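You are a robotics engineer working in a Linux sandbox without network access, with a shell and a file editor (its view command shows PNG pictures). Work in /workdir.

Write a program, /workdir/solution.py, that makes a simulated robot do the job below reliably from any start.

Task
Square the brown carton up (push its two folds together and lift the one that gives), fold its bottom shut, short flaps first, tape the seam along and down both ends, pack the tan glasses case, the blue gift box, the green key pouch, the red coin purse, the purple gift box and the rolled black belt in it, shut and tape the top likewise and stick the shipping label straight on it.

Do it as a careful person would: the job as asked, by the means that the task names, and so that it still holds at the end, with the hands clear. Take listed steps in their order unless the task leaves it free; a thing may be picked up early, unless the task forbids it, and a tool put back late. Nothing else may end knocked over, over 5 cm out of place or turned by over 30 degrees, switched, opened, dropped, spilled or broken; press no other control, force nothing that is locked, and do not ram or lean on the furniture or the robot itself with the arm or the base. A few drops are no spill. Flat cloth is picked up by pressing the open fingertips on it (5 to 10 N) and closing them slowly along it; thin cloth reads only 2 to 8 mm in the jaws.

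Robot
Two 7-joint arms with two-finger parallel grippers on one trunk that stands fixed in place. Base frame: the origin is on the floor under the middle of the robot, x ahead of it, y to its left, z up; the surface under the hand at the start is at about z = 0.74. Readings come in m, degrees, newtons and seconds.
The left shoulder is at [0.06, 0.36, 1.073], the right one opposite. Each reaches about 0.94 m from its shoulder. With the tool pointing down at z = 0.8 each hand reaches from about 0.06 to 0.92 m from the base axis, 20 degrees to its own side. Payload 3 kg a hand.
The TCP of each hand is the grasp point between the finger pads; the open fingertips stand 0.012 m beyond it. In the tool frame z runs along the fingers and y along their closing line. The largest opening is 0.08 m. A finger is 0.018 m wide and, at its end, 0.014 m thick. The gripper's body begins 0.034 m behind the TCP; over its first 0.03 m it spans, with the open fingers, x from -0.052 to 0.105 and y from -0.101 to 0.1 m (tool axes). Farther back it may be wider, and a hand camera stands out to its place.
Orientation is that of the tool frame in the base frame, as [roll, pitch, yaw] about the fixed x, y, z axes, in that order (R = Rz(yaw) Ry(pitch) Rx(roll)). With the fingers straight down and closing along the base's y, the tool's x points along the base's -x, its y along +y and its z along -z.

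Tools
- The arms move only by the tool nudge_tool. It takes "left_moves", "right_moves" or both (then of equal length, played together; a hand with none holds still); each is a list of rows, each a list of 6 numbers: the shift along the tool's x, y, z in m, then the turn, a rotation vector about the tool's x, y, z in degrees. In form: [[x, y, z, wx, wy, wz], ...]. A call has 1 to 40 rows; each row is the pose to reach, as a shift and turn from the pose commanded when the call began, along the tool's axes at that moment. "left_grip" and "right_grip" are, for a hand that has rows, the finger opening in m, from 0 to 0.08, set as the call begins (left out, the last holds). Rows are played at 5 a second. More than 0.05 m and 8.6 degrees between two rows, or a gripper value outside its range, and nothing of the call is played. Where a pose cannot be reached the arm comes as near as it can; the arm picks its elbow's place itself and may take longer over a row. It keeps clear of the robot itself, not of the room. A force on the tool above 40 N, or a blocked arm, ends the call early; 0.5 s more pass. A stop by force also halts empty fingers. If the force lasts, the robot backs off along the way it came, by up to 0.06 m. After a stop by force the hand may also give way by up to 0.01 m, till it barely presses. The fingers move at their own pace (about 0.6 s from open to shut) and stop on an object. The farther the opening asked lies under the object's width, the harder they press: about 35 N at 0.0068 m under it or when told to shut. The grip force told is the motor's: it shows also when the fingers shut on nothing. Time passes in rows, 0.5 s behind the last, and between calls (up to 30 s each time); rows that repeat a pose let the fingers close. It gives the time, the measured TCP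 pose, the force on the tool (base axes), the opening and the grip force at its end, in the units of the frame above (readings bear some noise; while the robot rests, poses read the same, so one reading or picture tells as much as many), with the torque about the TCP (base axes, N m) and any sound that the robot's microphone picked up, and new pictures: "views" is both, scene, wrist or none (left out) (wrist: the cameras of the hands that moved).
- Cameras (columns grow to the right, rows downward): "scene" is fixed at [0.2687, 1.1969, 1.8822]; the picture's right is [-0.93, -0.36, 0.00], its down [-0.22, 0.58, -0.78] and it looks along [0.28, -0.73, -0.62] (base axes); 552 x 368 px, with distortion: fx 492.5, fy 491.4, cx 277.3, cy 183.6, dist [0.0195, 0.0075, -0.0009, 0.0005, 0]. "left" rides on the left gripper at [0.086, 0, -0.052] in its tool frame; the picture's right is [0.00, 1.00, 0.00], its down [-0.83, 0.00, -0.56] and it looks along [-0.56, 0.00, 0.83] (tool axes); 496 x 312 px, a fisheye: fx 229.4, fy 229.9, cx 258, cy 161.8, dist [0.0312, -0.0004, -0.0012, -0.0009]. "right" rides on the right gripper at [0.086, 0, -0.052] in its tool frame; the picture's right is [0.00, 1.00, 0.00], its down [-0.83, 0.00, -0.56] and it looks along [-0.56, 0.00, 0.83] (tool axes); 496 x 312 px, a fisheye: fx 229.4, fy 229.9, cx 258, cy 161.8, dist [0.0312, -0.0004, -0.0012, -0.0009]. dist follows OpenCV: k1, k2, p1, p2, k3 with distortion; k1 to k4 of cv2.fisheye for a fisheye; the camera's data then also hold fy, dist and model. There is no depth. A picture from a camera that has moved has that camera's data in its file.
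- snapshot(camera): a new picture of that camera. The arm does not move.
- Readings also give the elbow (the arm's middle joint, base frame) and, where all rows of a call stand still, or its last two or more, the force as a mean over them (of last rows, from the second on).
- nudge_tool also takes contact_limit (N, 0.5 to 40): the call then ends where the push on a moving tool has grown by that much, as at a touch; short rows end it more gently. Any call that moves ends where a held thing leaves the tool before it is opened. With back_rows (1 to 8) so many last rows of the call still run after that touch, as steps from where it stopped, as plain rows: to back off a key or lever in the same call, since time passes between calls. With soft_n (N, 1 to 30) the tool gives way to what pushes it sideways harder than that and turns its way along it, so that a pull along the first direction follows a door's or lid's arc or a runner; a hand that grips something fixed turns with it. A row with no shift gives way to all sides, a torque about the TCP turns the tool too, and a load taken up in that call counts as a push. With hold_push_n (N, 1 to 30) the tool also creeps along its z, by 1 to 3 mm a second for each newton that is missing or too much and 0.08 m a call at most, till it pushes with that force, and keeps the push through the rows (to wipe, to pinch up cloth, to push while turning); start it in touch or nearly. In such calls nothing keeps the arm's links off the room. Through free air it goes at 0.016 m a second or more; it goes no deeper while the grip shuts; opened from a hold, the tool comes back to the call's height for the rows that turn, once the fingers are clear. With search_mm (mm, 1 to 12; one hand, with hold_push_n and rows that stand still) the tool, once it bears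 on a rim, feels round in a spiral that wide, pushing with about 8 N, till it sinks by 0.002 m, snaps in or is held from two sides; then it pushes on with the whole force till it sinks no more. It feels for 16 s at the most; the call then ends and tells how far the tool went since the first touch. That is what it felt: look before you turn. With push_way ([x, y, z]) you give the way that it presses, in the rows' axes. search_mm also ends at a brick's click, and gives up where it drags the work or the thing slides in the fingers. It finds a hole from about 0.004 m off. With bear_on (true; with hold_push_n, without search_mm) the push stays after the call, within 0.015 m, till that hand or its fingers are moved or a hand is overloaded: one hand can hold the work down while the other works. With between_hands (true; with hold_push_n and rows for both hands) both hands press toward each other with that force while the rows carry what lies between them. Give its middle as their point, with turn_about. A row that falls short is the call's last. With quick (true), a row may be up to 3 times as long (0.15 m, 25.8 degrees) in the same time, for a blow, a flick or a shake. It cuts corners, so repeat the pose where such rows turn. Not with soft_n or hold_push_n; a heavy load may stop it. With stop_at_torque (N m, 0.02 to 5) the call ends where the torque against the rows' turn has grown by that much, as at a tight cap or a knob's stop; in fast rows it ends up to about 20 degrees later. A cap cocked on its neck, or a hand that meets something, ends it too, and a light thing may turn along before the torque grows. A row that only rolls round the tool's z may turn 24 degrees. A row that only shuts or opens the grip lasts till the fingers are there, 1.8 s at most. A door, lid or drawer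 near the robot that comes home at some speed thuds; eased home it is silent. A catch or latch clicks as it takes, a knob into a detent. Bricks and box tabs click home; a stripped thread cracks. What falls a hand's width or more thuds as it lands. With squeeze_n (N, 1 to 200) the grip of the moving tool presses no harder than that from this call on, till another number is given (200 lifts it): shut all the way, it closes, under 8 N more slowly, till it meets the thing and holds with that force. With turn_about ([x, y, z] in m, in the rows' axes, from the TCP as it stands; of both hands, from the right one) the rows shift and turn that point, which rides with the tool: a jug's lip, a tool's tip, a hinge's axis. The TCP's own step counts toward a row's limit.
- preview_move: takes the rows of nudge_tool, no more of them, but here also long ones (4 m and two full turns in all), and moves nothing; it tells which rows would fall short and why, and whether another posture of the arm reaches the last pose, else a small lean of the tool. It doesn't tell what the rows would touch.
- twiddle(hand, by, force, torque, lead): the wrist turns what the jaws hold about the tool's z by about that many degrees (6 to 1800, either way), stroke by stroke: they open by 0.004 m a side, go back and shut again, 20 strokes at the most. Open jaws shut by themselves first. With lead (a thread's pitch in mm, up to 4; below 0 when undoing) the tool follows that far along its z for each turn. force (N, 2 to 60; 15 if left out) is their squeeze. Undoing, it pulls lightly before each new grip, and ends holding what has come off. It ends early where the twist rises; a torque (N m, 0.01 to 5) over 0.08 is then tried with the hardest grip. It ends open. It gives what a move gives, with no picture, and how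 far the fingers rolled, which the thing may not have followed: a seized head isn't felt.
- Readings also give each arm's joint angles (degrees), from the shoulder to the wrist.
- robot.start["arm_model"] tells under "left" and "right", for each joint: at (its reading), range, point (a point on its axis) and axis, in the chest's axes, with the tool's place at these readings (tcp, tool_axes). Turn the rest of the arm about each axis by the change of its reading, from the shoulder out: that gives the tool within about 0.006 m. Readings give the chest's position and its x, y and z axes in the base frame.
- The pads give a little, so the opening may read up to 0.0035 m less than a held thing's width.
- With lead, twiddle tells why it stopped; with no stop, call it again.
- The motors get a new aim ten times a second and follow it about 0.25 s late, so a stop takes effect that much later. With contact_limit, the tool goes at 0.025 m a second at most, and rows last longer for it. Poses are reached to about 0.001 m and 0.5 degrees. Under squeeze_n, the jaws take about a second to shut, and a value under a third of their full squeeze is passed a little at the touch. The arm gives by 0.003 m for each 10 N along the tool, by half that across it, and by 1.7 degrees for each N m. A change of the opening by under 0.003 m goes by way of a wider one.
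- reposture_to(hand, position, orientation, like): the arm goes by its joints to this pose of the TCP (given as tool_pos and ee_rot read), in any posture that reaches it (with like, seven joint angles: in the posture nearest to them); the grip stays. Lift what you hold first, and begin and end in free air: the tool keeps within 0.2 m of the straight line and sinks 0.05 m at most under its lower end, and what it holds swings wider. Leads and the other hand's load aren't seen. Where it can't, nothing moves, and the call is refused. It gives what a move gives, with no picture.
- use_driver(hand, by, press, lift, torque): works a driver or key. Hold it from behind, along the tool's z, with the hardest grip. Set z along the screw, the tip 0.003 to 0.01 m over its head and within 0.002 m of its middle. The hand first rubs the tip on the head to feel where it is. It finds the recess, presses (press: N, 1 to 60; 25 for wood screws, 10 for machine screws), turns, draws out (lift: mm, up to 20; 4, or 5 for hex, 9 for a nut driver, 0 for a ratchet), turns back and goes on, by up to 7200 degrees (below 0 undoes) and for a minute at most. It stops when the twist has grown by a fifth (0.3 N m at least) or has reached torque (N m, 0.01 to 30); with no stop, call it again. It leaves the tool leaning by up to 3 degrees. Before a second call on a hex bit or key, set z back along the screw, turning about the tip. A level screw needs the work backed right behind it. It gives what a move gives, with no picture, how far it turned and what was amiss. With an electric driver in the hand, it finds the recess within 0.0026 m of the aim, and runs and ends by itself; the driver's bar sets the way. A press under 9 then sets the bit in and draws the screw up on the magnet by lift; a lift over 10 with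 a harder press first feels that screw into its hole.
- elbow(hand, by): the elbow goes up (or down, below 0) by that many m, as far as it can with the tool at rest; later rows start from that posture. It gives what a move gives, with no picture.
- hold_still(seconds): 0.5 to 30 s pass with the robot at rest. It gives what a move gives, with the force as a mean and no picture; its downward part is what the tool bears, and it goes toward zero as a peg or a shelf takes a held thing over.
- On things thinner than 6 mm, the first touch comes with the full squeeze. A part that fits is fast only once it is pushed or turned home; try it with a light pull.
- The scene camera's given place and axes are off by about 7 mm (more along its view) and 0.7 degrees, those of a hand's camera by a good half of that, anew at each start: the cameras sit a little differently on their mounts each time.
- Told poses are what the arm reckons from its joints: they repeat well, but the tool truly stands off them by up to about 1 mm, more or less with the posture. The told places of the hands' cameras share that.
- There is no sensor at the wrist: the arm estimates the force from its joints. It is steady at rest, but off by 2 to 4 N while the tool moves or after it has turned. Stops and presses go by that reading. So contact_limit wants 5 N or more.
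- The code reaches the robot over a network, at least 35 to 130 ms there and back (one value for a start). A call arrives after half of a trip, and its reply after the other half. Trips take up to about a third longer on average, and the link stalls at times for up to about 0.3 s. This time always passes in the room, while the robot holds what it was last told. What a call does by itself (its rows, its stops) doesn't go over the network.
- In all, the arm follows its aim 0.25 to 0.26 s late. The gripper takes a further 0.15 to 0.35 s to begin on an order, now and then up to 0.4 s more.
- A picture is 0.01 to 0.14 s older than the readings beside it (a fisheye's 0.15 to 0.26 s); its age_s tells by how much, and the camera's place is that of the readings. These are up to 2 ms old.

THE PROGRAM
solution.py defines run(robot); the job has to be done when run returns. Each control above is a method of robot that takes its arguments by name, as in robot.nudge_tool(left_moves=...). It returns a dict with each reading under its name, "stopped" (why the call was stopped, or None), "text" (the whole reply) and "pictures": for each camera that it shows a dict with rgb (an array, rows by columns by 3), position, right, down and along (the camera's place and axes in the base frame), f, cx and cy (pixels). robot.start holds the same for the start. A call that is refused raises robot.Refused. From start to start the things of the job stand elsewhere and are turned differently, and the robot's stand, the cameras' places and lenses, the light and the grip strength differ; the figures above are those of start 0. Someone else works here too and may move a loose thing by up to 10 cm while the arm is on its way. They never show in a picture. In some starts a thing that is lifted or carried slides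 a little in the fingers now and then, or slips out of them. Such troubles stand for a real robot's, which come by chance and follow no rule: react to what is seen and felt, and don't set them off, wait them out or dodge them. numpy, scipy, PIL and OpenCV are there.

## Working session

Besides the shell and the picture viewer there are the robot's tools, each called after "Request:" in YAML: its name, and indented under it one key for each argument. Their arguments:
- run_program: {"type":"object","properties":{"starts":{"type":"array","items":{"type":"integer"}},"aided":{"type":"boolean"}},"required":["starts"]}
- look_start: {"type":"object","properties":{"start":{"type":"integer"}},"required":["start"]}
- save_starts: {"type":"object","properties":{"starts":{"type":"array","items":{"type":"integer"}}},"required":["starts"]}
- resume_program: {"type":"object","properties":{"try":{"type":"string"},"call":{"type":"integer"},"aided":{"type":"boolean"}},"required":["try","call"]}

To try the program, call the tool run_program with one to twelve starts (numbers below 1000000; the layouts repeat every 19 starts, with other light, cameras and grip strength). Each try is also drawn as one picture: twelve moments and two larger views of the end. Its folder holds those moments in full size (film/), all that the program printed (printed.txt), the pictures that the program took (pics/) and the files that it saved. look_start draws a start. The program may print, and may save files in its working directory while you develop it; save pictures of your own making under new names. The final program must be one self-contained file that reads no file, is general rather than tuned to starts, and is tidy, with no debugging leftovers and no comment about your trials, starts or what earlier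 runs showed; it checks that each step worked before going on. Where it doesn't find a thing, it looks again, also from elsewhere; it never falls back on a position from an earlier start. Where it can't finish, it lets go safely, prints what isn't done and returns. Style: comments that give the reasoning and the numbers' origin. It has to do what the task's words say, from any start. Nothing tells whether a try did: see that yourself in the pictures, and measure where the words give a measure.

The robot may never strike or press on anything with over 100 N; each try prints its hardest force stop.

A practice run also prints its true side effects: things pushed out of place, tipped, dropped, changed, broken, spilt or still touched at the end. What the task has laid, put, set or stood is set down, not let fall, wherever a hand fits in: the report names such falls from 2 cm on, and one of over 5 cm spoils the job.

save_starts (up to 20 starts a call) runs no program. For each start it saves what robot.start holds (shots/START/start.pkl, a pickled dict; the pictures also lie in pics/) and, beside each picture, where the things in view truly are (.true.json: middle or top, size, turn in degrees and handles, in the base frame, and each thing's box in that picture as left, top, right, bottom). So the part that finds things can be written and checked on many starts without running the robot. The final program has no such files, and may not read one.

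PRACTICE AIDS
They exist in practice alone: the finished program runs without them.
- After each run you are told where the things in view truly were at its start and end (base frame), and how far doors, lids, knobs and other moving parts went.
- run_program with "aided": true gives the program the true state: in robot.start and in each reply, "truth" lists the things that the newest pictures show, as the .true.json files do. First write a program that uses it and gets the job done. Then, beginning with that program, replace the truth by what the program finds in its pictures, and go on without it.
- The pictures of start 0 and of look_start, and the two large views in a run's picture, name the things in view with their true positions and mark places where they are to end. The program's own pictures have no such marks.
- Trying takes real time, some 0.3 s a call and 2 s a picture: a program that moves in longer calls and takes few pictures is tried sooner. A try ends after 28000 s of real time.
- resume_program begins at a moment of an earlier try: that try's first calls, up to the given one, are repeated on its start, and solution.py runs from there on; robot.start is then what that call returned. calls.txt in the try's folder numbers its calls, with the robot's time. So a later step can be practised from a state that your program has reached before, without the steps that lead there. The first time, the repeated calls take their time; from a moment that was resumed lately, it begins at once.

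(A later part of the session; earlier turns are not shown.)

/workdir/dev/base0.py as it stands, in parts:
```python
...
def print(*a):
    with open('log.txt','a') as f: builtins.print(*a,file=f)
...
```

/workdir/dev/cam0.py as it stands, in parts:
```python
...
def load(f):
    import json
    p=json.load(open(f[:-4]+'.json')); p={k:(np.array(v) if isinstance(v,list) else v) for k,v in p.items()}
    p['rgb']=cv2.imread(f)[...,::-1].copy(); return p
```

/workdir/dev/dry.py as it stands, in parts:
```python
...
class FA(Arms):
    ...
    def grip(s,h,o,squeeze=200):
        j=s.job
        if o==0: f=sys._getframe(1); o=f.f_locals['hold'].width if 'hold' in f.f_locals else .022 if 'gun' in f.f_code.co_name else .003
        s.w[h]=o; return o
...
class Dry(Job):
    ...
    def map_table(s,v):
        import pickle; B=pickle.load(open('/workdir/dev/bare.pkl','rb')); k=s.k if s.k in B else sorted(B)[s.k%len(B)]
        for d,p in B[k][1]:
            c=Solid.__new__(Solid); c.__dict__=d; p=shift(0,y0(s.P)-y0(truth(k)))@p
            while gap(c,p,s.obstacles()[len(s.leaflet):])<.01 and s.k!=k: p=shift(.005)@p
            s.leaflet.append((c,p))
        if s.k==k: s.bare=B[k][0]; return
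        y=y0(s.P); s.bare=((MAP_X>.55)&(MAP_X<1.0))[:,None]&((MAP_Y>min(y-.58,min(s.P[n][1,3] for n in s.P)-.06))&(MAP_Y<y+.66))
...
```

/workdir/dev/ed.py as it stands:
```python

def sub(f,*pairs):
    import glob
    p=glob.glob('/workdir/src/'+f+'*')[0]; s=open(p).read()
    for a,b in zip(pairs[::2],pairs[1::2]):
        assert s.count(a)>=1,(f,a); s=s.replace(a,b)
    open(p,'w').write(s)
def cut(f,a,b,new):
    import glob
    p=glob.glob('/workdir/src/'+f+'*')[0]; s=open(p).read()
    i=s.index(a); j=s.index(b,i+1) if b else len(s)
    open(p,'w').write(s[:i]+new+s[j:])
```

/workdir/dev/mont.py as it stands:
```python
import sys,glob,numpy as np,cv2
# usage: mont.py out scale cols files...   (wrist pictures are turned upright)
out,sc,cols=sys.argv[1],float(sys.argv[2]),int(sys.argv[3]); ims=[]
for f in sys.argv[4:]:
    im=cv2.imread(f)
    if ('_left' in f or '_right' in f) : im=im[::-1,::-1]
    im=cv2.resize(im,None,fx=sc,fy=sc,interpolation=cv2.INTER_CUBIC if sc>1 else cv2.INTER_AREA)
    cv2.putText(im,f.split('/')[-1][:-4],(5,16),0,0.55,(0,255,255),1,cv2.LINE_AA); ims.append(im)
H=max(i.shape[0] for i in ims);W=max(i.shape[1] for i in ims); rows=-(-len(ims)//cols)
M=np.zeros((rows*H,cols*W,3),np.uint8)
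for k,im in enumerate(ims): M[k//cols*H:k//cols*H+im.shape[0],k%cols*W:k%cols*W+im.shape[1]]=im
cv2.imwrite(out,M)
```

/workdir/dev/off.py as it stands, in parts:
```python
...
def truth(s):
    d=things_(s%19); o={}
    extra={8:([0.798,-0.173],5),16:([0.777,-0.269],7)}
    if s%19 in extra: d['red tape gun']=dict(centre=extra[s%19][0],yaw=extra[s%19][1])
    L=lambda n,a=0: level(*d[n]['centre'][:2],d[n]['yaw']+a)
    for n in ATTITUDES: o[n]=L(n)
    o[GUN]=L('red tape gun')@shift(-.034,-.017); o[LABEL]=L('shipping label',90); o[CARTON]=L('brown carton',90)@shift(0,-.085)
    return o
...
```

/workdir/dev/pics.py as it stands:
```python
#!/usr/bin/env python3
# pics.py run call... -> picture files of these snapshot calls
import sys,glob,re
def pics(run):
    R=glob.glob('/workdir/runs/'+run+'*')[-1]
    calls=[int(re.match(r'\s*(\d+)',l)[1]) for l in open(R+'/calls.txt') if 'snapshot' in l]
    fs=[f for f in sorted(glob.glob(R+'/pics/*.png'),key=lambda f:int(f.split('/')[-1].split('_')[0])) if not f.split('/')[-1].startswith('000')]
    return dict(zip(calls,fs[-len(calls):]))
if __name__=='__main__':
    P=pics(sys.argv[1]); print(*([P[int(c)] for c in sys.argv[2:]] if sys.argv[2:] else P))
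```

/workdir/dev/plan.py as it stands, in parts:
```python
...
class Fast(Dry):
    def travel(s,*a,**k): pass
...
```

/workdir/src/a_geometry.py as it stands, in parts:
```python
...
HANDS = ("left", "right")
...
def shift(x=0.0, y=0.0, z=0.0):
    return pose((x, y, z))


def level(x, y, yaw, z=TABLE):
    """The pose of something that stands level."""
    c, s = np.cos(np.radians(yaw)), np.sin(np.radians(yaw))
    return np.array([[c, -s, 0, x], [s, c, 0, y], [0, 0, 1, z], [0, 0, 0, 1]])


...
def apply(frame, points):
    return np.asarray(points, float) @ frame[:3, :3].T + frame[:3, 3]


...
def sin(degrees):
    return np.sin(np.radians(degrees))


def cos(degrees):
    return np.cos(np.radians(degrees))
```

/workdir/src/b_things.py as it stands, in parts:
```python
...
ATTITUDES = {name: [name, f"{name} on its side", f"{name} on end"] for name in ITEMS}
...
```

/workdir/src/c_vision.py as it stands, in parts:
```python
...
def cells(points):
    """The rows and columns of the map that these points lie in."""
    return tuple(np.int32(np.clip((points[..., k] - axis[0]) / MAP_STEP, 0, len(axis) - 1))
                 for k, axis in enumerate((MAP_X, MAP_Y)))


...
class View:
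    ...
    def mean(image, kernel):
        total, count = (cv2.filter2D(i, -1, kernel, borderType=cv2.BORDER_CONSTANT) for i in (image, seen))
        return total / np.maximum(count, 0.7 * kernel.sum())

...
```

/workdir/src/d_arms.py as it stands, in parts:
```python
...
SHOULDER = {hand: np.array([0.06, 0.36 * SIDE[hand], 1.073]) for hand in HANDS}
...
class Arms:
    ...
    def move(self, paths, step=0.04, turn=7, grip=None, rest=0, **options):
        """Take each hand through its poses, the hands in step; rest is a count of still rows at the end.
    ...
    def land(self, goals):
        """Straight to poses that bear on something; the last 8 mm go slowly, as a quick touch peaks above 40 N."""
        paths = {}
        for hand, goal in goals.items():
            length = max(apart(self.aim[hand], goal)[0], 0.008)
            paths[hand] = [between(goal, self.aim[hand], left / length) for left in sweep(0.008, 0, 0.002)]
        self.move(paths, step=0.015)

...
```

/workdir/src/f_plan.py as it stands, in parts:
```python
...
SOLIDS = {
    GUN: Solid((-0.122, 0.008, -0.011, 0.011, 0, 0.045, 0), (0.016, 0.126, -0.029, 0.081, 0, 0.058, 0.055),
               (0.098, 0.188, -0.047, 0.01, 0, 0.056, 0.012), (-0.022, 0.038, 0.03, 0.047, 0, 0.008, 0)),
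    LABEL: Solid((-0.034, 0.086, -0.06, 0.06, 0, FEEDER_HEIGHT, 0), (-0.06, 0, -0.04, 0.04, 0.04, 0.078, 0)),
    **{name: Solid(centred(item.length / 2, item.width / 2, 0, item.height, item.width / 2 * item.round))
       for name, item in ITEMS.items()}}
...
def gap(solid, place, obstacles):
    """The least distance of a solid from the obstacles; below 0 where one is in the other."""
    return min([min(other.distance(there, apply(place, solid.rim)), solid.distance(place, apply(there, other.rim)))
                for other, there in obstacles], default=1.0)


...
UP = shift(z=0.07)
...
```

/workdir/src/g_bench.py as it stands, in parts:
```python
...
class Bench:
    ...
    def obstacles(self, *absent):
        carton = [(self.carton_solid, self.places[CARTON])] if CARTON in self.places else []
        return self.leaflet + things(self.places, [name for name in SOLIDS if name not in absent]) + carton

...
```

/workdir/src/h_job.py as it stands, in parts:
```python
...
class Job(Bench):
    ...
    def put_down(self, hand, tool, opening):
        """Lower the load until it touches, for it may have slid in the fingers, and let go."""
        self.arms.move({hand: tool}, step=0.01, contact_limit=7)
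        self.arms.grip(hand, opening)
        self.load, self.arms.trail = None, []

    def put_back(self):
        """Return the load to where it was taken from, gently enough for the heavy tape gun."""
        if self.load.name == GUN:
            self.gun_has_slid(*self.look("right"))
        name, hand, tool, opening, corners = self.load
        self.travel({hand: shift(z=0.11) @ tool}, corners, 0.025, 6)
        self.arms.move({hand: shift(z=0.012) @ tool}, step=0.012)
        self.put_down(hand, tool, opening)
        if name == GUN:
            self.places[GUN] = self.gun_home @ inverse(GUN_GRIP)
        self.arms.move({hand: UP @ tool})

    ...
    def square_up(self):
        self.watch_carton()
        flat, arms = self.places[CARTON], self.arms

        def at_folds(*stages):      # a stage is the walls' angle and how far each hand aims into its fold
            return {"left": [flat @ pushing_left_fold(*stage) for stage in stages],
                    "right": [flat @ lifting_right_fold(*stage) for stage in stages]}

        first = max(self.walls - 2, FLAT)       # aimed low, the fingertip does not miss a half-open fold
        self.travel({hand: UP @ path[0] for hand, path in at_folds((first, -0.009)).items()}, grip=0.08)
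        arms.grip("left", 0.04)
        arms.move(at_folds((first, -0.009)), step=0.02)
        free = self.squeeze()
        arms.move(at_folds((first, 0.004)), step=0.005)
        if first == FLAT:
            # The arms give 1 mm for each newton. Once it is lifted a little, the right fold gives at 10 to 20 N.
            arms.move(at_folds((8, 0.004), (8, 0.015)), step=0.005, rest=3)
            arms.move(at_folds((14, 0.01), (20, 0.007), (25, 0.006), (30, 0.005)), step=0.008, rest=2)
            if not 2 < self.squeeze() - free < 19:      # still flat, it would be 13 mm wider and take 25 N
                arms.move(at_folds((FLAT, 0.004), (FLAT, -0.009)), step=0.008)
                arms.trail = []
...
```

View /tmp/m.png

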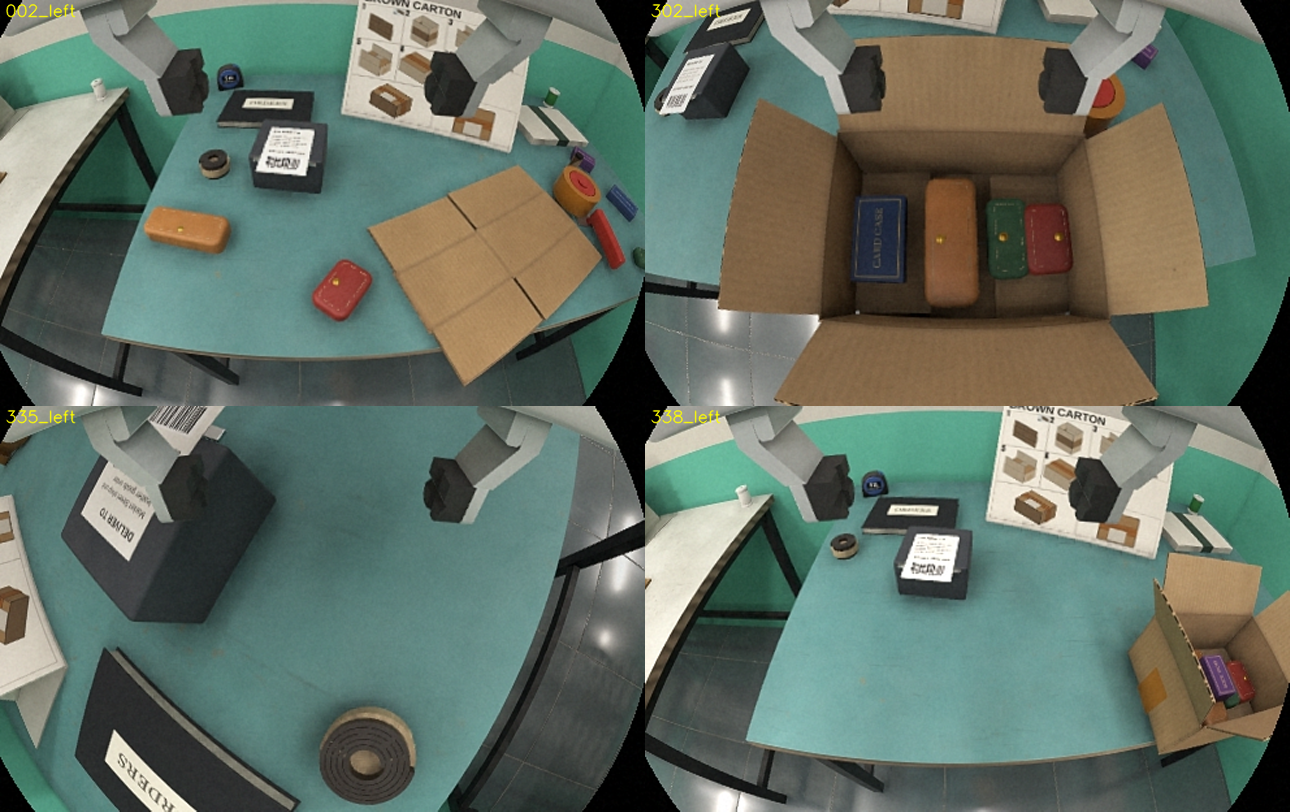

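```bash
cd /workdir && python3 - <<'E'
import glob,json,sys
sys.path.insert(0,'dev')
from pics import pics
for run,a,b in (('079_start333',375,440),('079_start335',40,110)):
    P=pics(run); print(run)
    for l in open('runs/'+run+'/calls.txt'):
        c=int(l.split()[0])
        if a<=c<=b:
            s=l.strip().replace('nudge_tool','n')
            if c in P:
                j=json.load(open(P[c][:-4]+'.json')); print(s,P[c].split('/')[-1],[round(v,2) for v in j['position']])
            else: print(s,end=' | ')
E
```

```text
079_start333
375 1069.4 s n | 376 1074.4 s n | 377 1085.0 s hold_still | 378 1087.0 s n | 379 1090.3 s n | 380 1090.4 s snapshot 427_left.png [0.6, 0.27, 1.12]
381 1090.6 s snapshot 428_right.png [0.6, -0.27, 1.12]
382 1095.4 s n | 383 1096.8 s reposture_to | 384 1101.4 s n | 385 1104.2 s n | 386 1107.2 s n | 387 1107.3 s snapshot 434_right.png [0.69, -0.3, 1.01]
388 1109.1 s n | 389 1111.3 s n | 390 1112.3 s n | 391 1113.7 s n | 392 1114.7 s n | 393 1114.7 s snapshot 441_right.png [0.69, -0.3, 0.82]
394 1117.1 s n | 395 1124.9 s n | 396 1127.7 s n | 397 1127.8 s snapshot 445_right.png [0.82, -0.09, 1.06]
398 1128.9 s n | 399 1130.9 s n | 400 1132.9 s n | 401 1137.1 s n | 402 1138.0 s n | 403 1139.3 s n | 404 1140.5 s n | 405 1141.7 s n | 406 1142.9 s n | 407 1144.1 s n | 408 1145.3 s n | 409 1146.5 s n | 410 1147.7 s n | 411 1148.9 s n | 412 1151.3 s n | 413 1156.5 s n | 414 1158.1 s n | 415 1165.8 s n | 416 1170.8 s n | 417 1171.6 s n | 418 1173.0 s n | 419 1174.2 s n | 420 1175.4 s n | 421 1176.2 s n | 422 1178.0 s n | 423 1180.5 s n | 424 1181.7 s n | 425 1183.2 s n | 426 1185.0 s n | 427 1186.0 s n | 428 1186.1 s snapshot 477_right.png [0.39, -0.2, 1.1]
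429 1192.5 s n | 430 1194.8 s n | 431 1194.9 s snapshot 480_right.png [0.69, -0.3, 0.86]
432 1198.0 s n | 433 1200.4 s n | 434 1201.5 s n | 435 1203.7 s n | 436 1204.7 s n | 437 1209.9 s n | 438 1211.8 s reposture_to | 439 1213.1 s reposture_to | 440 1217.7 s n | 079_start335
40 111.1 s n | 41 112.0 s n | 42 113.4 s n | 43 114.5 s n | 44 116.1 s n | 45 117.0 s n | 46 117.1 s snapshot 059_left.png [0.84, 0.34, 0.9]
47 121.9 s n | 48 121.9 s snapshot 061_left.png [0.58, 0.37, 1.09]
49 122.1 s snapshot 062_right.png [0.58, -0.18, 1.09]
50 126.9 s n | 51 128.0 s n | 52 129.7 s n | 53 131.0 s n | 54 132.2 s n | 55 136.8 s n | 56 137.8 s reposture_to | 57 142.4 s n | 58 142.4 s snapshot 073_left.png [0.58, 0.37, 1.09]
59 142.7 s snapshot 074_right.png [0.58, -0.18, 1.09]
60 145.9 s n | 61 145.9 s snapshot 077_left.png [0.58, 0.37, 1.09]
62 146.1 s snapshot 078_right.png [0.58, -0.18, 1.09]
63 150.9 s n | 64 152.1 s n | 65 153.6 s n | 66 154.8 s n | 67 157.3 s n | 68 160.3 s n | 69 165.6 s n | 70 166.7 s n | 71 167.4 s n | 72 168.6 s n | 73 169.7 s n | 74 170.9 s n | 75 172.0 s n | 76 174.2 s n | 77 177.7 s n | 78 205.8 s hold_still | 79 233.8 s hold_still | 80 237.4 s n | 81 238.9 s n | 82 243.9 s n | 83 244.0 s snapshot 104_left.png [0.58, 0.37, 1.11]
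84 244.1 s snapshot 105_right.png [0.58, -0.18, 1.11]
85 247.3 s n | 86 247.4 s snapshot 108_left.png [0.58, 0.37, 1.11]
87 247.6 s snapshot 109_right.png [0.58, -0.18, 1.11]
88 255.1 s n | 89 256.8 s n | 90 261.4 s n | 91 262.3 s n | 92 263.7 s n | 93 272.3 s n | 94 272.3 s snapshot 117_left.png [0.6, 0.29, 1.2]
95 272.5 s snapshot 118_right.png [0.6, -0.25, 1.21]
96 277.3 s n | 97 281.5 s n | 98 285.1 s n | 99 305.6 s hold_still | 100 308.6 s n | 101 313.5 s n | 102 313.6 s snapshot 127_left.png [0.6, 0.29, 1.2]
103 313.8 s snapshot 128_right.png [0.6, -0.26, 1.21]
104 318.5 s n | 105 321.9 s n | 106 322.9 s n | 107 326.4 s n | 108 330.4 s n | 109 331.7 s n | 110 332.6 s n | 
```

```bash
cd /workdir && python3 - <<'E'
import glob,json,sys
sys.path.insert(0,'dev')
from pics import pics
for run,a,b in (('079_start333',440,470),('079_start339',345,400),):
    P=pics(run); print(run)
    for l in open('runs/'+run+'/calls.txt'):
        c=int(l.split()[0])
        if a<=c<=b:
            s=l.strip().replace('nudge_tool','n')
            if c in P:
                j=json.load(open(P[c][:-4]+'.json')); print(s,P[c].split('/')[-1],[round(v,2) for v in j['position']])
            else: print(s,end=' | ')
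E
R=runs/079_start333/pics; S=runs/079_start335/pics; python3 dev/mont.py /tmp/m.png 1.0 3 $R/441_right.png $R/445_right.png $R/477_right.png $R/480_right.png $S/061_left.png $S/062_right.png $S/073_left.png $S/074_right.png
```

```text
079_start333
440 1217.7 s n | 441 1217.8 s snapshot 490_left.png [0.6, 0.27, 1.09]
442 1218.0 s snapshot 491_right.png [0.61, -0.28, 1.09]
443 1221.2 s n | 444 1221.3 s snapshot 493_right.png [0.68, -0.3, 1.01]
445 1223.0 s n | 446 1225.2 s n | 447 1226.5 s n | 448 1227.8 s n | 449 1229.0 s n | 450 1229.1 s snapshot 499_right.png [0.7, -0.31, 0.82]
451 1232.3 s n | 452 1234.7 s n | 453 1235.8 s n | 454 1236.8 s n | 455 1237.9 s n | 456 1241.3 s n | 457 1241.4 s snapshot 507_left.png [0.6, 0.27, 1.09]
458 1241.7 s snapshot 508_right.png [0.6, -0.28, 1.09]
459 1246.5 s n | 460 1249.5 s n | 461 1249.6 s snapshot 511_right.png [0.83, -0.14, 0.97]
462 1254.3 s n | 463 1254.4 s snapshot 513_right.png [0.4, 0.05, 1.0]
464 1259.1 s n | 465 1260.6 s reposture_to | 466 1265.4 s n | 467 1265.5 s snapshot 517_left.png [0.6, 0.27, 1.09]
468 1265.8 s snapshot 518_right.png [0.6, -0.28, 1.09]
469 1270.6 s n | 470 1273.6 s n | 079_start339
345 983.2 s snapshot 388_right.png [0.82, -0.09, 1.06]
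346 984.2 s n | 347 986.2 s n | 348 988.2 s n | 349 992.6 s n | 350 993.3 s n | 351 994.7 s n | 352 995.9 s n | 353 997.0 s n | 354 998.2 s n | 355 999.4 s n | 356 1000.6 s n | 357 1001.8 s n | 358 1002.9 s n | 359 1005.3 s n | 360 1010.5 s n | 361 1012.0 s n | 362 1019.6 s n | 363 1024.6 s n | 364 1025.4 s n | 365 1026.8 s n | 366 1027.9 s n | 367 1029.1 s n | 368 1030.3 s n | 369 1031.0 s n | 370 1032.8 s n | 371 1035.2 s n | 372 1036.2 s n | 373 1037.7 s n | 374 1039.5 s n | 375 1040.5 s n | 376 1040.6 s snapshot 420_right.png [0.39, -0.2, 1.1]
377 1046.9 s n | 378 1049.3 s n | 379 1050.3 s n | 380 1051.5 s n | 381 1052.5 s n | 382 1057.5 s n | 383 1057.6 s snapshot 428_left.png [0.6, 0.27, 1.09]
384 1057.8 s snapshot 429_right.png [0.6, -0.28, 1.09]
385 1062.5 s n | 386 1064.2 s reposture_to | 387 1067.2 s n | 388 1067.3 s snapshot 433_right.png [0.83, -0.13, 0.97]
389 1072.0 s n | 390 1072.1 s snapshot 435_right.png [0.39, 0.05, 1.0]
391 1076.8 s n | 392 1081.4 s n | 393 1081.5 s snapshot 438_left.png [0.6, 0.27, 1.09]
394 1081.7 s snapshot 439_right.png [0.6, -0.28, 1.09]
395 1086.5 s n | 396 1089.5 s n | 397 1089.5 s snapshot 442_left.png [0.81, 0.51, 1.03]
398 1091.5 s n | 399 1093.5 s n | 400 1095.7 s n | 
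```

View /tmp/m.png

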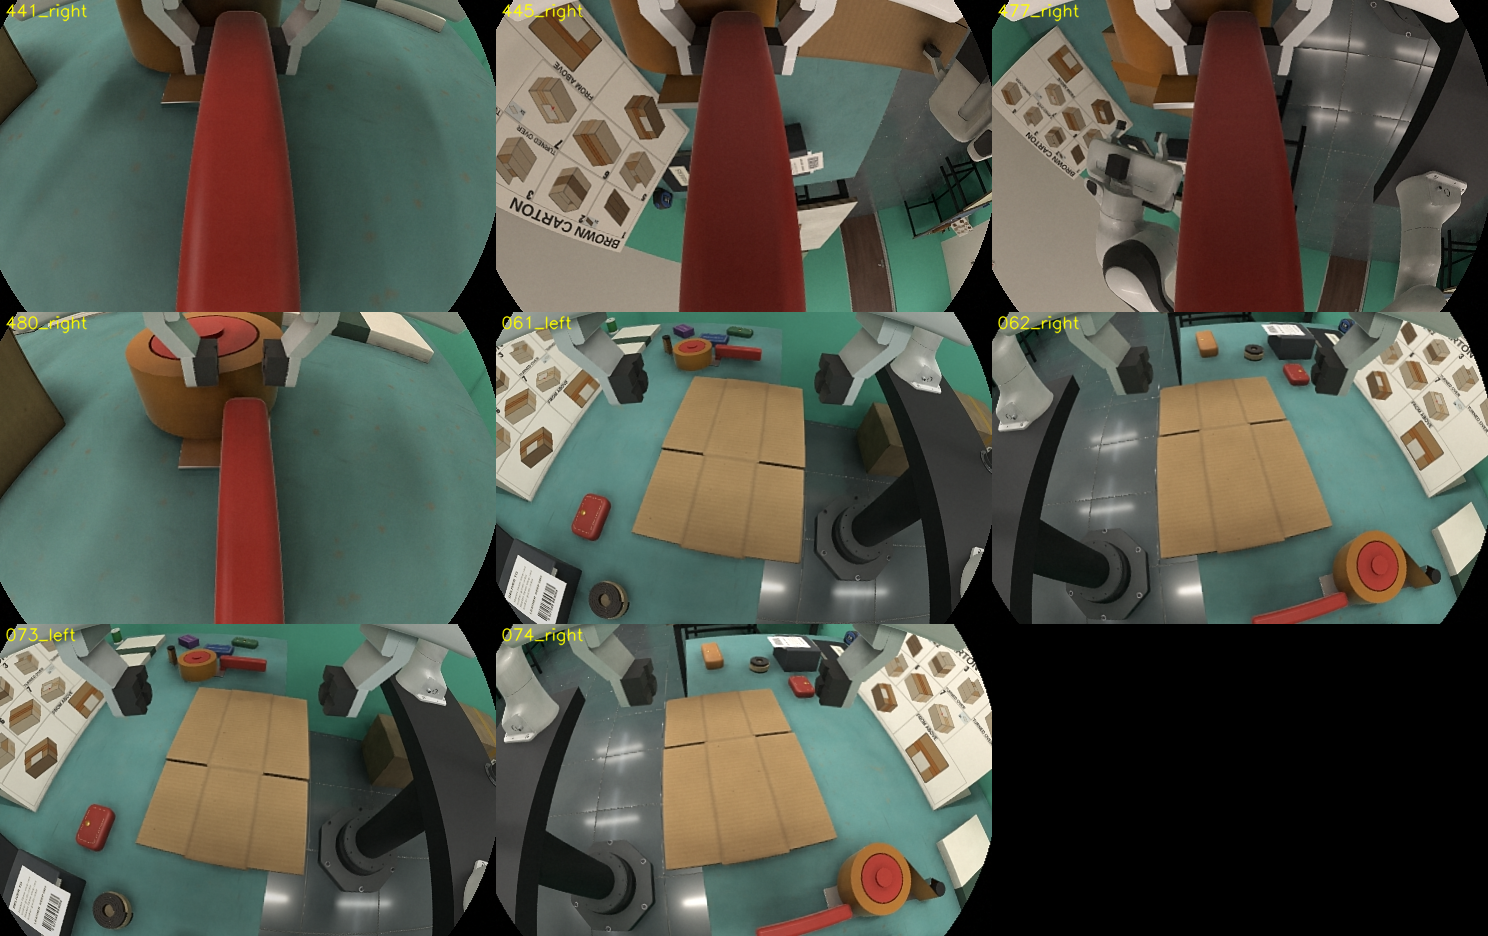

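```bash
cd /workdir && python3 - <<'E'
exec(open('dev/ed.py').read())
sub('h_','''        self.travel({hand: UP @ path[0] for hand, path in at_folds((first, -0.009)).items()}, grip=0.08)
        arms.grip("left", 0.04)
        arms.move(at_folds((first, -0.009)), step=0.02)
''','''        beside = {hand: path[0] for hand, path in at_folds((first, -0.009)).items()}
        self.travel({hand: UP @ tool for hand, tool in beside.items()}, grip=0.08)
        arms.grip("left", 0.04)
        arms.land(beside)
''',
'''        self.arms.move({hand: shift(z=0.012) @ tool}, step=0.012)
        self.put_down(hand, tool, opening)''','''        self.arms.move({hand: shift(z=0.026) @ tool}, step=0.012)     # at the very fingertips it hangs that much lower
        self.put_down(hand, tool, opening)''')
E
cat dev/plan.py; cat dev/dry.py; nproc
```

```text
# planner only: plan.py "range(..)": k<1000: real layout k%19 jittered (k>=500: plus a moved item); k>=1000 random mixtures with a moved item
exec(open('/workdir/dev/dry.py').read().split("if __name__")[0])
class Fast(Dry):
    def travel(s,*a,**k): pass
    def park(s,*a): pass
    def note(s,*a): pass
FA.play=lambda s,rows,opt: s.aim.update(rows[-1])
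def sim(k):
    global print
    print=lambda *a: None; t0=time.process_time(); r=np.random.default_rng(k)
    P=layout(k%19 if k<1000 else k); P={n:shift(*r.normal(size=2)*.002)@p@level(0,0,r.normal()*(2 if n in ITEMS else .7),0) for n,p in P.items()}
    j=Fast(P); o=''; j.k=k%19 if k<1000 else k; j.rng=r; j.victim=j.rng.choice(list(ATTITUDES)) if k>=500 else None
    for j.i,(t,f) in enumerate(j.steps()[:18]):
        try: f()
        except Trouble as e:
            import pickle; o='TROUBLE %d %s'%(j.i,e); pickle.dump(dict(places=j.places,bare=j.bare,leaflet=[(c.__dict__,p) for c,p in j.leaflet],i=j.i,station=j.station),open('/workdir/v/fail_%d.pkl'%k,'wb')); break
    return k,time.process_time()-t0,j.shifts,o,j.notes
if __name__=='__main__':
    from multiprocessing import Pool
    R=[]
    for r in Pool(2).imap(sim,eval(sys.argv[1])):
        R.append(r)
        if r[3] or r[1]>60: print(r[0],r[0]%19,'t%.0f'%r[1],*r[2:],flush=True)
    print(len(R),'failed',sum(bool(r[3]) for r in R),'time %.1f shifts %.2f'%tuple(np.mean([r[1:3] for r in R],0)))
# kinematic dry run of the whole job: dry.py "range(19)"; numbers >= 19 are random mixtures of layouts
exec(open('/workdir/dev/off.py').read())
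from scipy.spatial.distance import cdist
cv2.setNumThreads(1)
def y0(P): return (P[CARTON][1,3]+P[GUN][1,3]+.317+P[LABEL][1,3]-.35)/3
def layout(s):
    P=truth(s)
    if s<19: return P
    r=np.random.default_rng(s); Y0=r.uniform(-.08,.19)
    while 1:
        Q={}
        for n in [CARTON,GUN,LABEL,*ATTITUDES]:
            for k in range(60):
                O=truth(r.integers(19)); T=shift(r.normal()*.008,Y0-y0(O)+r.normal()*.012)@O[n]@level(0,0,r.uniform(-90,90) if n in ITEMS else r.normal()*3,0)
                if min(np.hypot(*(T[:3,3]-SHOULDER[h])[:2]) for h in HANDS)<.886 and gap(SOLIDS.get(n,FLAT_SOLID),T,[(SOLIDS.get(m,FLAT_SOLID),p) for m,p in Q.items()])>(.02 if n in ITEMS else .002): Q[n]=T; break
        if len(Q)==9: return Q
def ik(hand,q,goal):
    for _ in range(25):
        tool,places,axes=forward(hand,q)
        miss=np.r_[goal[:3,3]-tool[:3,3],.3*turn_vector(goal[:3,:3]@tool[:3,:3].T)]
        if abs(miss).max()<3e-4: break
        J=np.vstack([np.cross(axes,tool[:3,3]-places).T,.3*axes.T])
        q=np.clip(q+np.degrees(J.T@np.linalg.solve(J@J.T+1e-4*np.eye(6),miss)),*JOINT_LIMITS.T)
    return q,abs(miss).max()
class FA(Arms):
    def __init__(s,job):
        s.job=job; s.aim={'left':pose((.56,.173,1.038),DOWN),'right':pose((.613,-.325,1.01),DOWN)}; s.q={'left':np.array([15.7,-.3,4.9,124,0,56.3,20.6]),'right':np.array([5,5,-1.4,121.9,.2,53.2,3.6])}
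        s.w=dict(left=.08,right=.08); s.trail=[]; s.sounds=''; s.robot=type('R',(),dict(Refused=KeyError))
    def tool(s,h): return s.aim[h].copy()
    def joints(s,h): return s.q[h]
    def force(s,h): return np.zeros(3)
    def opening(s,h): return s.w[h]
    sounds=property(lambda s:"rip snap",lambda s,v:0)
    def wait(s,x): pass
    def straighten(s,h):
        if abs(s.q[h]-PARK_JOINTS).max()>12: s.q[h]=ik(h,PARK_JOINTS,PARK[h])[0]
    def grip(s,h,o,squeeze=200):
        j=s.job
        if o==0: f=sys._getframe(1); o=f.f_locals['hold'].width if 'hold' in f.f_locals else .022 if 'gun' in f.f_code.co_name else .003
        s.w[h]=o; return o
    def play(s,rows,opt):
        j=s.job
        for h in rows[0]: s.w[h]=opt.get(h+'_grip',s.w[h])
        for row in rows:
            for h,T in row.items():
                if np.dot(apart(T,s.aim[h]),(1,.002))<1e-4: continue
                s.q[h],m=ik(h,s.q[h],T); s.aim[h]=T
                if m>1e-3: j.note(h[0]+' SHORT',-m*1000,0)
                mg=np.minimum(s.q[h]-JOINT_LIMITS[:,0],JOINT_LIMITS[:,1]-s.q[h]); j.note('%s j%d'%(h[0],mg.argmin()+1),mg.min(),5)
                pts=apply(T,hand_points(s.w[h])); ap=arm_points(h,s.q[h])
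                if j.load and j.load.hand==h and T[2,3]>j.load.taken_at[2,3]+.005: pts=np.vstack([pts,apply(T,np.vstack(j.load.corners))])
                j.note(h[0]+' arm-table',(ap[:,2].min()-TABLE-ARM_RADIUS)*1000,5)
                j.note(h[0]+' leaflet',1000*min(clearance(pts,j.leaflet),clearance(ap,j.leaflet)-ARM_RADIUS),5)
                if CARTON in j.places and j.i not in(3,8) and not (12<=j.i<=17 and apart(T,j.places[CARTON])[0]<.13): j.note(h[0]+' arm-carton',1000*(j.carton_solid.distance(j.places[CARTON],ap)-ARM_RADIUS),3)
                for n,p in j.places.items():
                    if n==CARTON or n==j.focus or j.load and n==j.load.name or apart(p,T)[0]>.5: continue
                    j.note(h[0]+' '+n.split()[0],1000*min(SOLIDS[n].distance(p,pts),SOLIDS[n].distance(p,ap)-ARM_RADIUS+.004),3)
            A,B=(np.vstack([arm_points(h,s.q[h]),apply(s.aim[h],[(0,0,-.13)])]) for h in HANDS); j.note('arms',cdist(A,B).min()*1000-116,5 if j.i!=6 else -7)
        return False
class Dry(Job):
    def __init__(s,P):
        global Arms
        A=Arms; Arms=lambda r: FA(s); super().__init__(None); Arms=A
        s.P=P; s.notes={}; s.focus=None; s.sq=0; s.shifts=0
    def note(s,k,v,lim):
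        if v<lim:
            f=sys._getframe(1)
            while 'h_job' not in f.f_code.co_filename: f=f.f_back
            k+='@%s%d'%(f.f_code.co_name,f.f_lineno)
            s.notes[s.i,k]=min(v,s.notes.get((s.i,k),lim))
    def look(s,*h): return [type('V',(),dict(share=lambda *a:0,tones_along=lambda s,f,a,b,c=[0]:np.array([(c.append(0),len(c)%3==2)[1],0,0])))()]*len(h)
    def survey(s,names):
        for v in s.overview(): break
        s.places.update(s.P)
    def map_table(s,v):
        import pickle; B=pickle.load(open('/workdir/dev/bare.pkl','rb')); k=s.k if s.k in B else sorted(B)[s.k%len(B)]
        for d,p in B[k][1]:
            c=Solid.__new__(Solid); c.__dict__=d; p=shift(0,y0(s.P)-y0(truth(k)))@p
            while gap(c,p,s.obstacles()[len(s.leaflet):])<.01 and s.k!=k: p=shift(.005)@p
            s.leaflet.append((c,p))
        if s.k==k: s.bare=B[k][0]; return
        y=y0(s.P); s.bare=((MAP_X>.55)&(MAP_X<1.0))[:,None]&((MAP_Y>min(y-.58,min(s.P[n][1,3] for n in s.P)-.06))&(MAP_Y<y+.66))
    def locate(s,n,v):
        if n!=getattr(s,'victim',0): return 0
        s.victim=None
        for _ in range(99):
            a,d=s.rng.uniform(0,360),s.rng.uniform(.03,.1); T=shift(d*cos(a),d*sin(a))@s.places[n]@level(0,0,s.rng.normal()*10,0)
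            r=min(np.hypot(*(T[:3,3]-SHOULDER[h])[:2]) for h in HANDS)
            if gap(SOLIDS[n],T,s.obstacles(n))>.01 and s.bare[cells(apply(T,SOLIDS[n].rim))].all() and r<.91:
                s.places[n]=T; s.notes[s.i,'moved %s'%n.split()[0]]=r*1000; return d
        return 0
    def approach(s,n,h): s.focus=n; return super().approach(n,h)
    def visit(s,n,*a,**k): super().visit(n,*a,**k); s.focus=n
    def shift_item(s,*a): s.shifts+=1; return super().shift_item(*a)
    def press(s,h,poses,way,f,*a,**k): i=len(poses)//2-1; s.arms.move({h:poses[i]}); return i
    def squeeze(s): s.sq+=8; return s.sq
    def handle_distance(s,v): return 0
    def gun_has_slid(s,v): return False
    def find_leaflet(s,v): pass
    def check_label(s): pass
    def check_tape(s,*a): pass
    def spot_inside(s,*a): return 0
def sim(k):
    global print
    print=lambda *a: None; t0=time.process_time()
    j=Dry(layout(k)); o=''; j.k=k; j.rng=np.random.default_rng(k); j.victim=j.rng.choice(list(ATTITUDES)) if k>=100 else None
    for j.i,(t,f) in enumerate(j.steps()):
        try: f()
        except Trouble as e: o='TROUBLE %d %s'%(j.i,e); break
    return '%d st%.2f t%.0f sh%d '%(k,j.station[1,3],time.process_time()-t0,j.shifts)+', '.join('%d:%s %.0f'%(*a,v) for a,v in j.notes.items())+' '+o
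if __name__=='__main__':
    from multiprocessing import Pool
    for r in Pool(2).imap(sim,eval(sys.argv[1])): print(r,flush=True)
2
```

```bash
cd /workdir && cat dev/off.py | head -40; cat > /tmp/mc.py <<'E'
exec(open('/workdir/dev/dry.py').read().split("if __name__")[0])
import pickle
B=pickle.load(open('/workdir/dev/bare.pkl','rb')); print(sorted(B))
rng=np.random.default_rng(0); R=[]; cases=[]
for k in range(19):
    P=truth(k); j=Dry(P); j.k=k; j.places.update(P); j.map_table(None)
    row=[]
    for n in ATTITUDES:
        rr=lambda T:min(np.hypot(*(T[:3,3]-SHOULDER[h])[:2]) for h in HANDS)
        row.append('%.2f'%rr(P[n])); c=0
        for _ in range(3000):
            a,d=rng.uniform(0,360),rng.uniform(.03,.1); T=shift(d*cos(a),d*sin(a))@P[n]@level(0,0,rng.normal()*10,0)
            if j.bare[cells(T[:3,3])] and apply(T,SOLIDS[n].rim)[:,0].max()<1.03 and gap(SOLIDS[n],T,j.obstacles(n))>.005:
                R.append((k,list(ATTITUDES).index(n),rr(T))); c+=1
                if rr(T)>.89: cases.append((k,n,T,rr(T)))
                if c==60: break
    print(k,*row)
R=np.array(R)
for lim in (.89,.9,.91,.92,.93,.94,.95,.96,.97): print(lim,'%.3f'%np.mean(R[:,2]>lim),[int(((R[:,2]>lim)&(R[:,1]==i)).sum()) for i in range(6)])
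print(list(ATTITUDES)); pickle.dump(cases,open('/tmp/cases.pkl','wb'))
E
OMP_NUM_THREADS=1 python3 /tmp/mc.py
```

```text
# offline helpers: loads src modules
import sys,glob,re,json,time; sys.path.insert(0,'/workdir/dev')
for f in sorted(glob.glob('/workdir/src/[a-y]_*.py')): exec(compile(open(f).read(),f,'exec'))
from lay import things as things_
def loadpic(f):
    p=json.load(open(f[:-4]+'.json')); p={k:(np.array(v) if isinstance(v,list) else v) for k,v in p.items()}
    p['rgb']=cv2.imread(f)[...,::-1].copy(); return p
_C=pose([0.086,0,-0.052],np.array([[0,1,0],[-.8268,0,-.5625],[-.5625,0,.8268]]).T)
def loadview(f,mounts,opening=0.08):
    p=loadpic(f); told=pose(p['position'],np.column_stack([p[a] for a in('right','down','along')]))
    return View(p,'left' if 'left' in f else 'right',told@inverse(_C),opening,mounts)
def truth(s):
    d=things_(s%19); o={}
    extra={8:([0.798,-0.173],5),16:([0.777,-0.269],7)}
    if s%19 in extra: d['red tape gun']=dict(centre=extra[s%19][0],yaw=extra[s%19][1])
    L=lambda n,a=0: level(*d[n]['centre'][:2],d[n]['yaw']+a)
    for n in ATTITUDES: o[n]=L(n)
    o[GUN]=L('red tape gun')@shift(-.034,-.017); o[LABEL]=L('shipping label',90); o[CARTON]=L('brown carton',90)@shift(0,-.085)
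    return o
def yaw_(T): return np.degrees(np.arctan2(T[1,0],T[0,0]))
def draw(view,items,sc=2):
    im=cv2.resize(np.uint8(view.picture['rgb'][...,::-1]*(0.5+0.5*view.open[...,None])),None,fx=sc,fy=sc,interpolation=cv2.INTER_CUBIC)
    for sh,pl in items:
        for q in view.outline(sh,pl)[1]: cv2.circle(im,tuple(np.int32((q+.5)*sc)),1,(0,0,255),-1)
        for q in view.edges(sh,pl,2)[1]: cv2.circle(im,tuple(np.int32((q+.5)*sc)),1,(0,255,255),-1)
    return im[::-1,::-1]
def tile(ims,cols):
    ims=list(ims)
    while len(ims)%cols: ims.append(ims[0]*0)
    return np.vstack([np.hstack(ims[i:i+cols]) for i in range(0,len(ims),cols)])
_COL=dict(table=(140,140,60),wall=(60,160,60),card=(90,140,190),beige=(170,200,220),tan=(30,110,220),tape=(0,200,255),red=(0,0,255),blue=(255,80,0),green=(0,255,0),purple=(200,0,160),dark=(30,30,30),grey=(150,150,150),white=(255,255,255))
def classes(view,sc=1):
    return cv2.resize(np.uint8([_COL[n] for n in COLOUR_NAMES])[view.colour],None,fx=sc,fy=sc,interpolation=cv2.INTER_NEAREST)[::-1,::-1]
def state(f):
    import pickle; return pickle.load(open(f,'rb'))[2]
def loadloc(f):
    import pickle; d=pickle.load(open(f,'rb'))
    d['views']=[View(dict(p,rgb=cv2.imdecode(p['rgb'],1)),h,t,o,d['mounts']) for p,h,t,o in d['views']]; return d
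def rect_(view,frame,us,vs,f):
    U,V=np.meshgrid(us,vs); P=np.stack(np.broadcast_arrays(*f(U,V)),-1); return sample(np.uint8(view.picture['rgb'][...,::-1]),view.project(apply(frame,P)))
[0, 1, 2, 3, 4, 6, 7, 9, 10, 11, 15, 17]
0 0.77 0.88 0.70 0.60 0.84 0.62
1 0.57 0.77 0.55 0.87 0.73 0.58
2 0.55 0.69 0.68 0.83 0.67 0.59
3 0.62 0.70 0.52 0.87 0.76 0.63
4 0.55 0.57 0.74 0.87 0.72 0.87
5 0.64 0.68 0.68 0.86 0.76 0.57
6 0.88 0.68 0.72 0.57 0.74 0.59
7 0.60 0.55 0.85 0.88 0.72 0.64
8 0.59 0.85 0.83 0.70 0.84 0.61
9 0.61 0.86 0.69 0.87 0.73 0.56
10 0.54 0.84 0.64 0.83 0.72 0.61
11 0.61 0.68 0.58 0.85 0.73 0.56
12 0.63 0.88 0.58 0.83 0.70 0.70
13 0.52 0.64 0.60 0.78 0.66 0.53
14 0.59 0.70 0.55 0.76 0.63 0.66
15 0.55 0.68 0.56 0.87 0.77 0.55
16 0.69 0.54 0.65 0.86 0.58 0.57
17 0.57 0.88 0.65 0.69 0.83 0.63
18 0.58 0.58 0.76 0.85 0.74 0.57
0.89 0.078 [24, 148, 25, 282, 27, 29]
0.9 0.062 [20, 109, 20, 228, 19, 25]
0.91 0.045 [16, 82, 14, 166, 10, 21]
0.92 0.027 [11, 53, 6, 97, 3, 17]
0.93 0.013 [6, 28, 3, 42, 0, 8]
0.94 0.006 [0, 13, 0, 20, 0, 5]
0.95 0.002 [0, 6, 0, 5, 0, 4]
0.96 0.000 [0, 1, 0, 0, 0, 2]
0.97 0.000 [0, 1, 0, 0, 0, 0]
['green key pouch', 'red coin purse', 'tan glasses case', 'purple gift box', 'blue gift box', 'rolled black belt']
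```

```bash
cd /workdir && cat src/z_debug.py; ls runs | sed 's/_.*//' | uniq -c | tr '\n' ' '
```

```text
# ======== debug harness
import pickle, base64, traceback, time as _time
def log(*a):
    with open('log.txt','a') as f: f.write(' '.join(map(str,a))+'\n')
print=log
def _p(T): return '%.0f %.0f %.0f'%tuple(T[:3,3]*1000)
class Spy:
    def __init__(s,r): s.r=r; s.start=r.start; s.Refused=r.Refused; s.n=N0; s.truth={}; s.fresh={}; s.ang={}
    def __getattr__(s,name):
        def call(**k):
            s.n+=1
            try: r=getattr(s.r,name)(**k)
            except Exception as e: log(' c%d'%s.n,name,'REFUSED',e); raise
            if name=='snapshot':
                s.fresh={t['name']:t for t in r.get('truth') or []}; s.truth.update(s.fresh); o=['%s=%.0f'%(''.join(w[0] for w in n.split()[2:]),t['now']) for n,t in s.fresh.items() if 'now' in t and abs(t['now']-s.ang.get(n,0))>.7]
                s.ang.update({n:t['now'] for n,t in s.fresh.items() if 'now' in t and abs(t['now']-s.ang.get(n,0))>.7})
                if o: log(' c%d snap'%s.n,*o)
                return r
            if name=='preview_move': return r
            o=' c%d t%.0f'%(s.n,r['clock'])
            if name!='nudge_tool': o+=' '+name
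            for h in HANDS:
                if h+'_moves' in k or name=='hold_still' or k.get('hand')==h: o+=' |%s %s F%s w%.0f'%(h[0].upper(),' '.join('%.0f'%(x*1000) for x in r[h+'_tool_pos']),','.join('%d'%round(x) for x in r[h+'_wrist_force']),r[h+'_grip_width']*1000)
            if 'right_moves' in k and abs(r['right_grip_width']-.023)<.002 and r['right_grasp_force']>10: o+=' T%s'%','.join('%.1f'%x for x in r['right_torque'])+' w%.1f'%(r['right_grip_width']*1000)
            log(o,r.get('heard') or '',*(['STOP',r['stopped'][:260]] if r['stopped'] else []),*['SHORT '+l[:220] for l in r['text'].split('\n') if 'out of reach' in l])
            return r
        return call
def _true(job,name):
    d=job.arms.robot.truth; n={GUN:'red tape gun',CARTON:'brown carton'}.get(name,name)
    if name==CARTON and job.carton_solid.halves[0,0]<0.13:
        t=d.get('brown carton inside'); return t and level(*t['top'][:2],t['yaw'])
    n=n.split(' on ')[0]
    if n not in d: return None
    L=level(*d[n]['centre'][:2],d[n]['yaw'])
    if name==GUN: return L@shift(-.034,-.017)
    if name==LABEL: return L@level(0,0,90,0)
    if name==CARTON: return L@level(0,0,90,0)@shift(0,-.085 if job.carton_solid.halves[0,2]<.01 else 0)
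    return L
def _err(job,name):
    T=_true(job,name); P=job.places[name]
    return '%s (%.0f %.0f %.1f)'%(name.split()[0],*P[:2,3]*1000,yaw_of(P))+('' if T is None else ' err(%.0f %.0f %.0f)'%(*(P-T)[:2,3]*1000,wrap(yaw_of(P)-yaw_of(T),180)*(name!=BELT)))
_fit,_search,_sup=fit,search,[]
def fit(*a,**k):
    r=_fit(*a,**k); _sup.append('f'+','.join('%.2f'%x for x in r[1])); return r
def search(*a,**k):
    r=_search(*a,**k); _sup.append('s%.2f'%r[0][0]); return r
class Dbg(Job):
    def look(s,*h):
        s.arms.robot.truth={} if not getattr(s,'_sv',0) else s.arms.robot.truth
        V=super().look(*h)
        for v in V: v.src=(dict(v.picture,rgb=cv2.imencode('.png',np.uint8(v.picture['rgb']))[1]),v.hand,s.arms.tool(v.hand),s.arms.opening(v.hand))
        s.__dict__.get('_V',[]).extend(v.src for v in V)
        return V
    def locate(s,name,views,*a,**k):
        pickle.dump(dict(name=name,views=[v.src for v in views],mounts=s.mounts,prior=s.places[name],true=_true(s,name),carton=(s.carton_solid.halves[0],s.middle,s.short,s.long),places=s.places,truth=s.arms.robot.truth),open('loc_%d.pkl'%s.arms.robot.n,'wb'))
        _sup.clear(); r=super().locate(name,views,*a,**k); log('LOC',_err(s,name),'off',r and round(r*1000),*_sup); return r
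    def survey(s,names,*a,**k):
        _sup.clear(); s._sv=1
        try: r=super().survey(names,*a,**k)
        except Trouble: log('SURVEY',*_sup); raise
        finally: s._sv=0
        pickle.dump(dict(names=names,views=[v.src for v in r],mounts=s.mounts,true={n:_true(s,n) for n in names}),open('sur_%d.pkl'%s.arms.robot.n,'wb'))
        log('SURVEY',len(r),*[n[:4]+_err(s,n).split('err')[-1] for n in names]); return r
    def gun_has_slid(s,v):
        r=super().gun_has_slid(v); log('slid %.0f'%(1000*apart(s.load.taken_at,s.gun_home)[0])); return r
    def handle_distance(s,v):
        r=super().handle_distance(v); p=s.__dict__.pop('_hd',None)
        if s.arms.aim['right'][2,2]<-.9: s._hd=r
        else: log('droop',round(np.degrees((p-r)/.082)-1,1))
        return r
    def spot_inside(s,*a):
        r=super().spot_inside(*a); log('INSIDE',r and round(r*1000)); return r
    def look_for_fallen(s,n):
        _sup.clear(); s._sv=1; s.arms.robot.truth={}; s._V=[]
        try: r=super().look_for_fallen(n)
        except Trouble: log('LOST',s.arms.robot.truth.get('red tape gun' if n==GUN else n)); raise
        finally:
            s._sv=0; pickle.dump(dict(names=[n],views=s.__dict__.pop('_V'),mounts=s.mounts,places=s.places,truth=s.arms.robot.truth,bare=s.bare),open('fall_%d.pkl'%s.arms.robot.n,'wb'))
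        P=s.places[r]; t=s.arms.robot.truth.get('red tape gun' if n==GUN else n)
        log('FALLEN',r,_p(P)+' mid '+_p(P@shift(.034,.017,.029)) if r==GUN else _p(P@shift(z=ITEMS[r].height/2)),'yaw %.0f tilt %.0f'%(yaw_of(P),np.degrees(np.arccos(min(1,P[2,2])))),max(x for x in _sup if x[0]=='f'),t and (t['centre'],t['yaw'],t['tilt'])); return r
    def tape_contrasts(s):
        r=super().tape_contrasts(); log('TAPE',*['%.2f'%v for v in r.values()]); return r
    def check_label(s):
        try: super().check_label()
        finally: log('label',_sup[-1])
    def shift_item(s,name,hold,goal):
        log('SHIFT',name,hold.hand,'carry' if hold.width else 'slide',_p(goal)); return super().shift_item(name,hold,goal)
    def steps(s):
        def wrapped(i,text,f):
            def g():
                st={k:v for k,v in s.__dict__.items() if k not in('arms','carton_shape','carton_solid')}; st['aim']=s.arms.aim; st['load']=s.load and tuple(s.load)
                st['cs']=s.carton_shape.__dict__; st['cl']=s.carton_solid.__dict__; st['leaflet']=[(c.__dict__,p) for c,p in s.leaflet]
                pickle.dump((i,s.arms.robot.n,st),open('state_%d.pkl'%s.arms.robot.n,'wb')); log('STEP',i,text,'@%d'%s.arms.robot.n)
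                try: f()
                except Trouble as e:
                    log('TROUBLE',e)
                    if HALT and not isinstance(e,Slipped): raise KeyError('halt')
                    raise
                if i==LAST<25:
                    st={k:v for k,v in s.__dict__.items() if k not in('arms','carton_shape','carton_solid')}; st['aim']=s.arms.aim; st['load']=s.load and tuple(s.load)
                    st['cs']=s.carton_shape.__dict__; st['cl']=s.carton_solid.__dict__; st['leaflet']=[(c.__dict__,p) for c,p in s.leaflet]
                    pickle.dump((i+1,s.arms.robot.n,st),open('state_%d.pkl'%s.arms.robot.n,'wb')); raise KeyError('halt')
            return g
        return [(t,wrapped(i,t,f)) for i,(t,f) in enumerate(super().steps())][FIRST:LAST+1]
def peek(job,cam='scene'): job.arms.robot.snapshot(camera=cam)
def run(robot):
    job=Dbg(Spy(robot))
    if STATE:
        import zlib
        st=pickle.loads(zlib.decompress(base64.b64decode(STATE)))[2]; job.arms.aim=st.pop('aim')
        job.carton_shape=Shape.__new__(Shape); job.carton_shape.__dict__=st.pop('cs'); job.carton_solid=Solid.__new__(Solid); job.carton_solid.__dict__=st.pop('cl')
        for k,(d,p) in enumerate(st.setdefault('leaflet',[])): c=Solid.__new__(Solid); c.__dict__=d; st['leaflet'][k]=(c,p)
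        job.__dict__.update(st); job.load=job.load and Load(*job.load); h=job.carton_solid.halves[0]
        job.carton_shape,job.carton_solid=standing(job.middle,job.short,job.long) if h[0]<.13 else (FLAT_SHAPE,FLAT_SOLID) if h[2]<.01 else lying(88)
    try:
        if 'experiment' in globals(): experiment(job)
        elif hasattr(job,'do'): job.do()
        else:
            for t,f in job.steps(): f()
    except Trouble: pass
    except KeyError as e:
        if 'halt' not in str(e): log('EXC',traceback.format_exc()[-700:])
    except Exception: log('EXC',traceback.format_exc()[-700:])
    log('END @%d'%job.arms.robot.n)
      1 002       2 003       2 004       2 005       1 006       1 007       1 008       1 009       1 010       1 011       2 012       1 013       2 014       1 015       1 016       1 017       1 018       1 019       1 020       1 021       1 022       1 023       1 024       1 025       1 026       1 027       1 028       1 029       1 030       1 031       1 032       1 033       1 034       1 035       6 037       4 038       1 039       1 040       1 041       1 042       1 043       1 044       1 045       1 046       1 047       1 048       1 049       4 050       1 051       1 052       1 053       1 054       1 055       1 056       1 057       1 058       1 059       4 060       2 061       2 062       4 063       2 064       4 065       4 066       1 067       6 068       1 069       1 070       1 071      10 072       2 073       1 074      12 075       6 076       9 077       6 078      12 079 
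```

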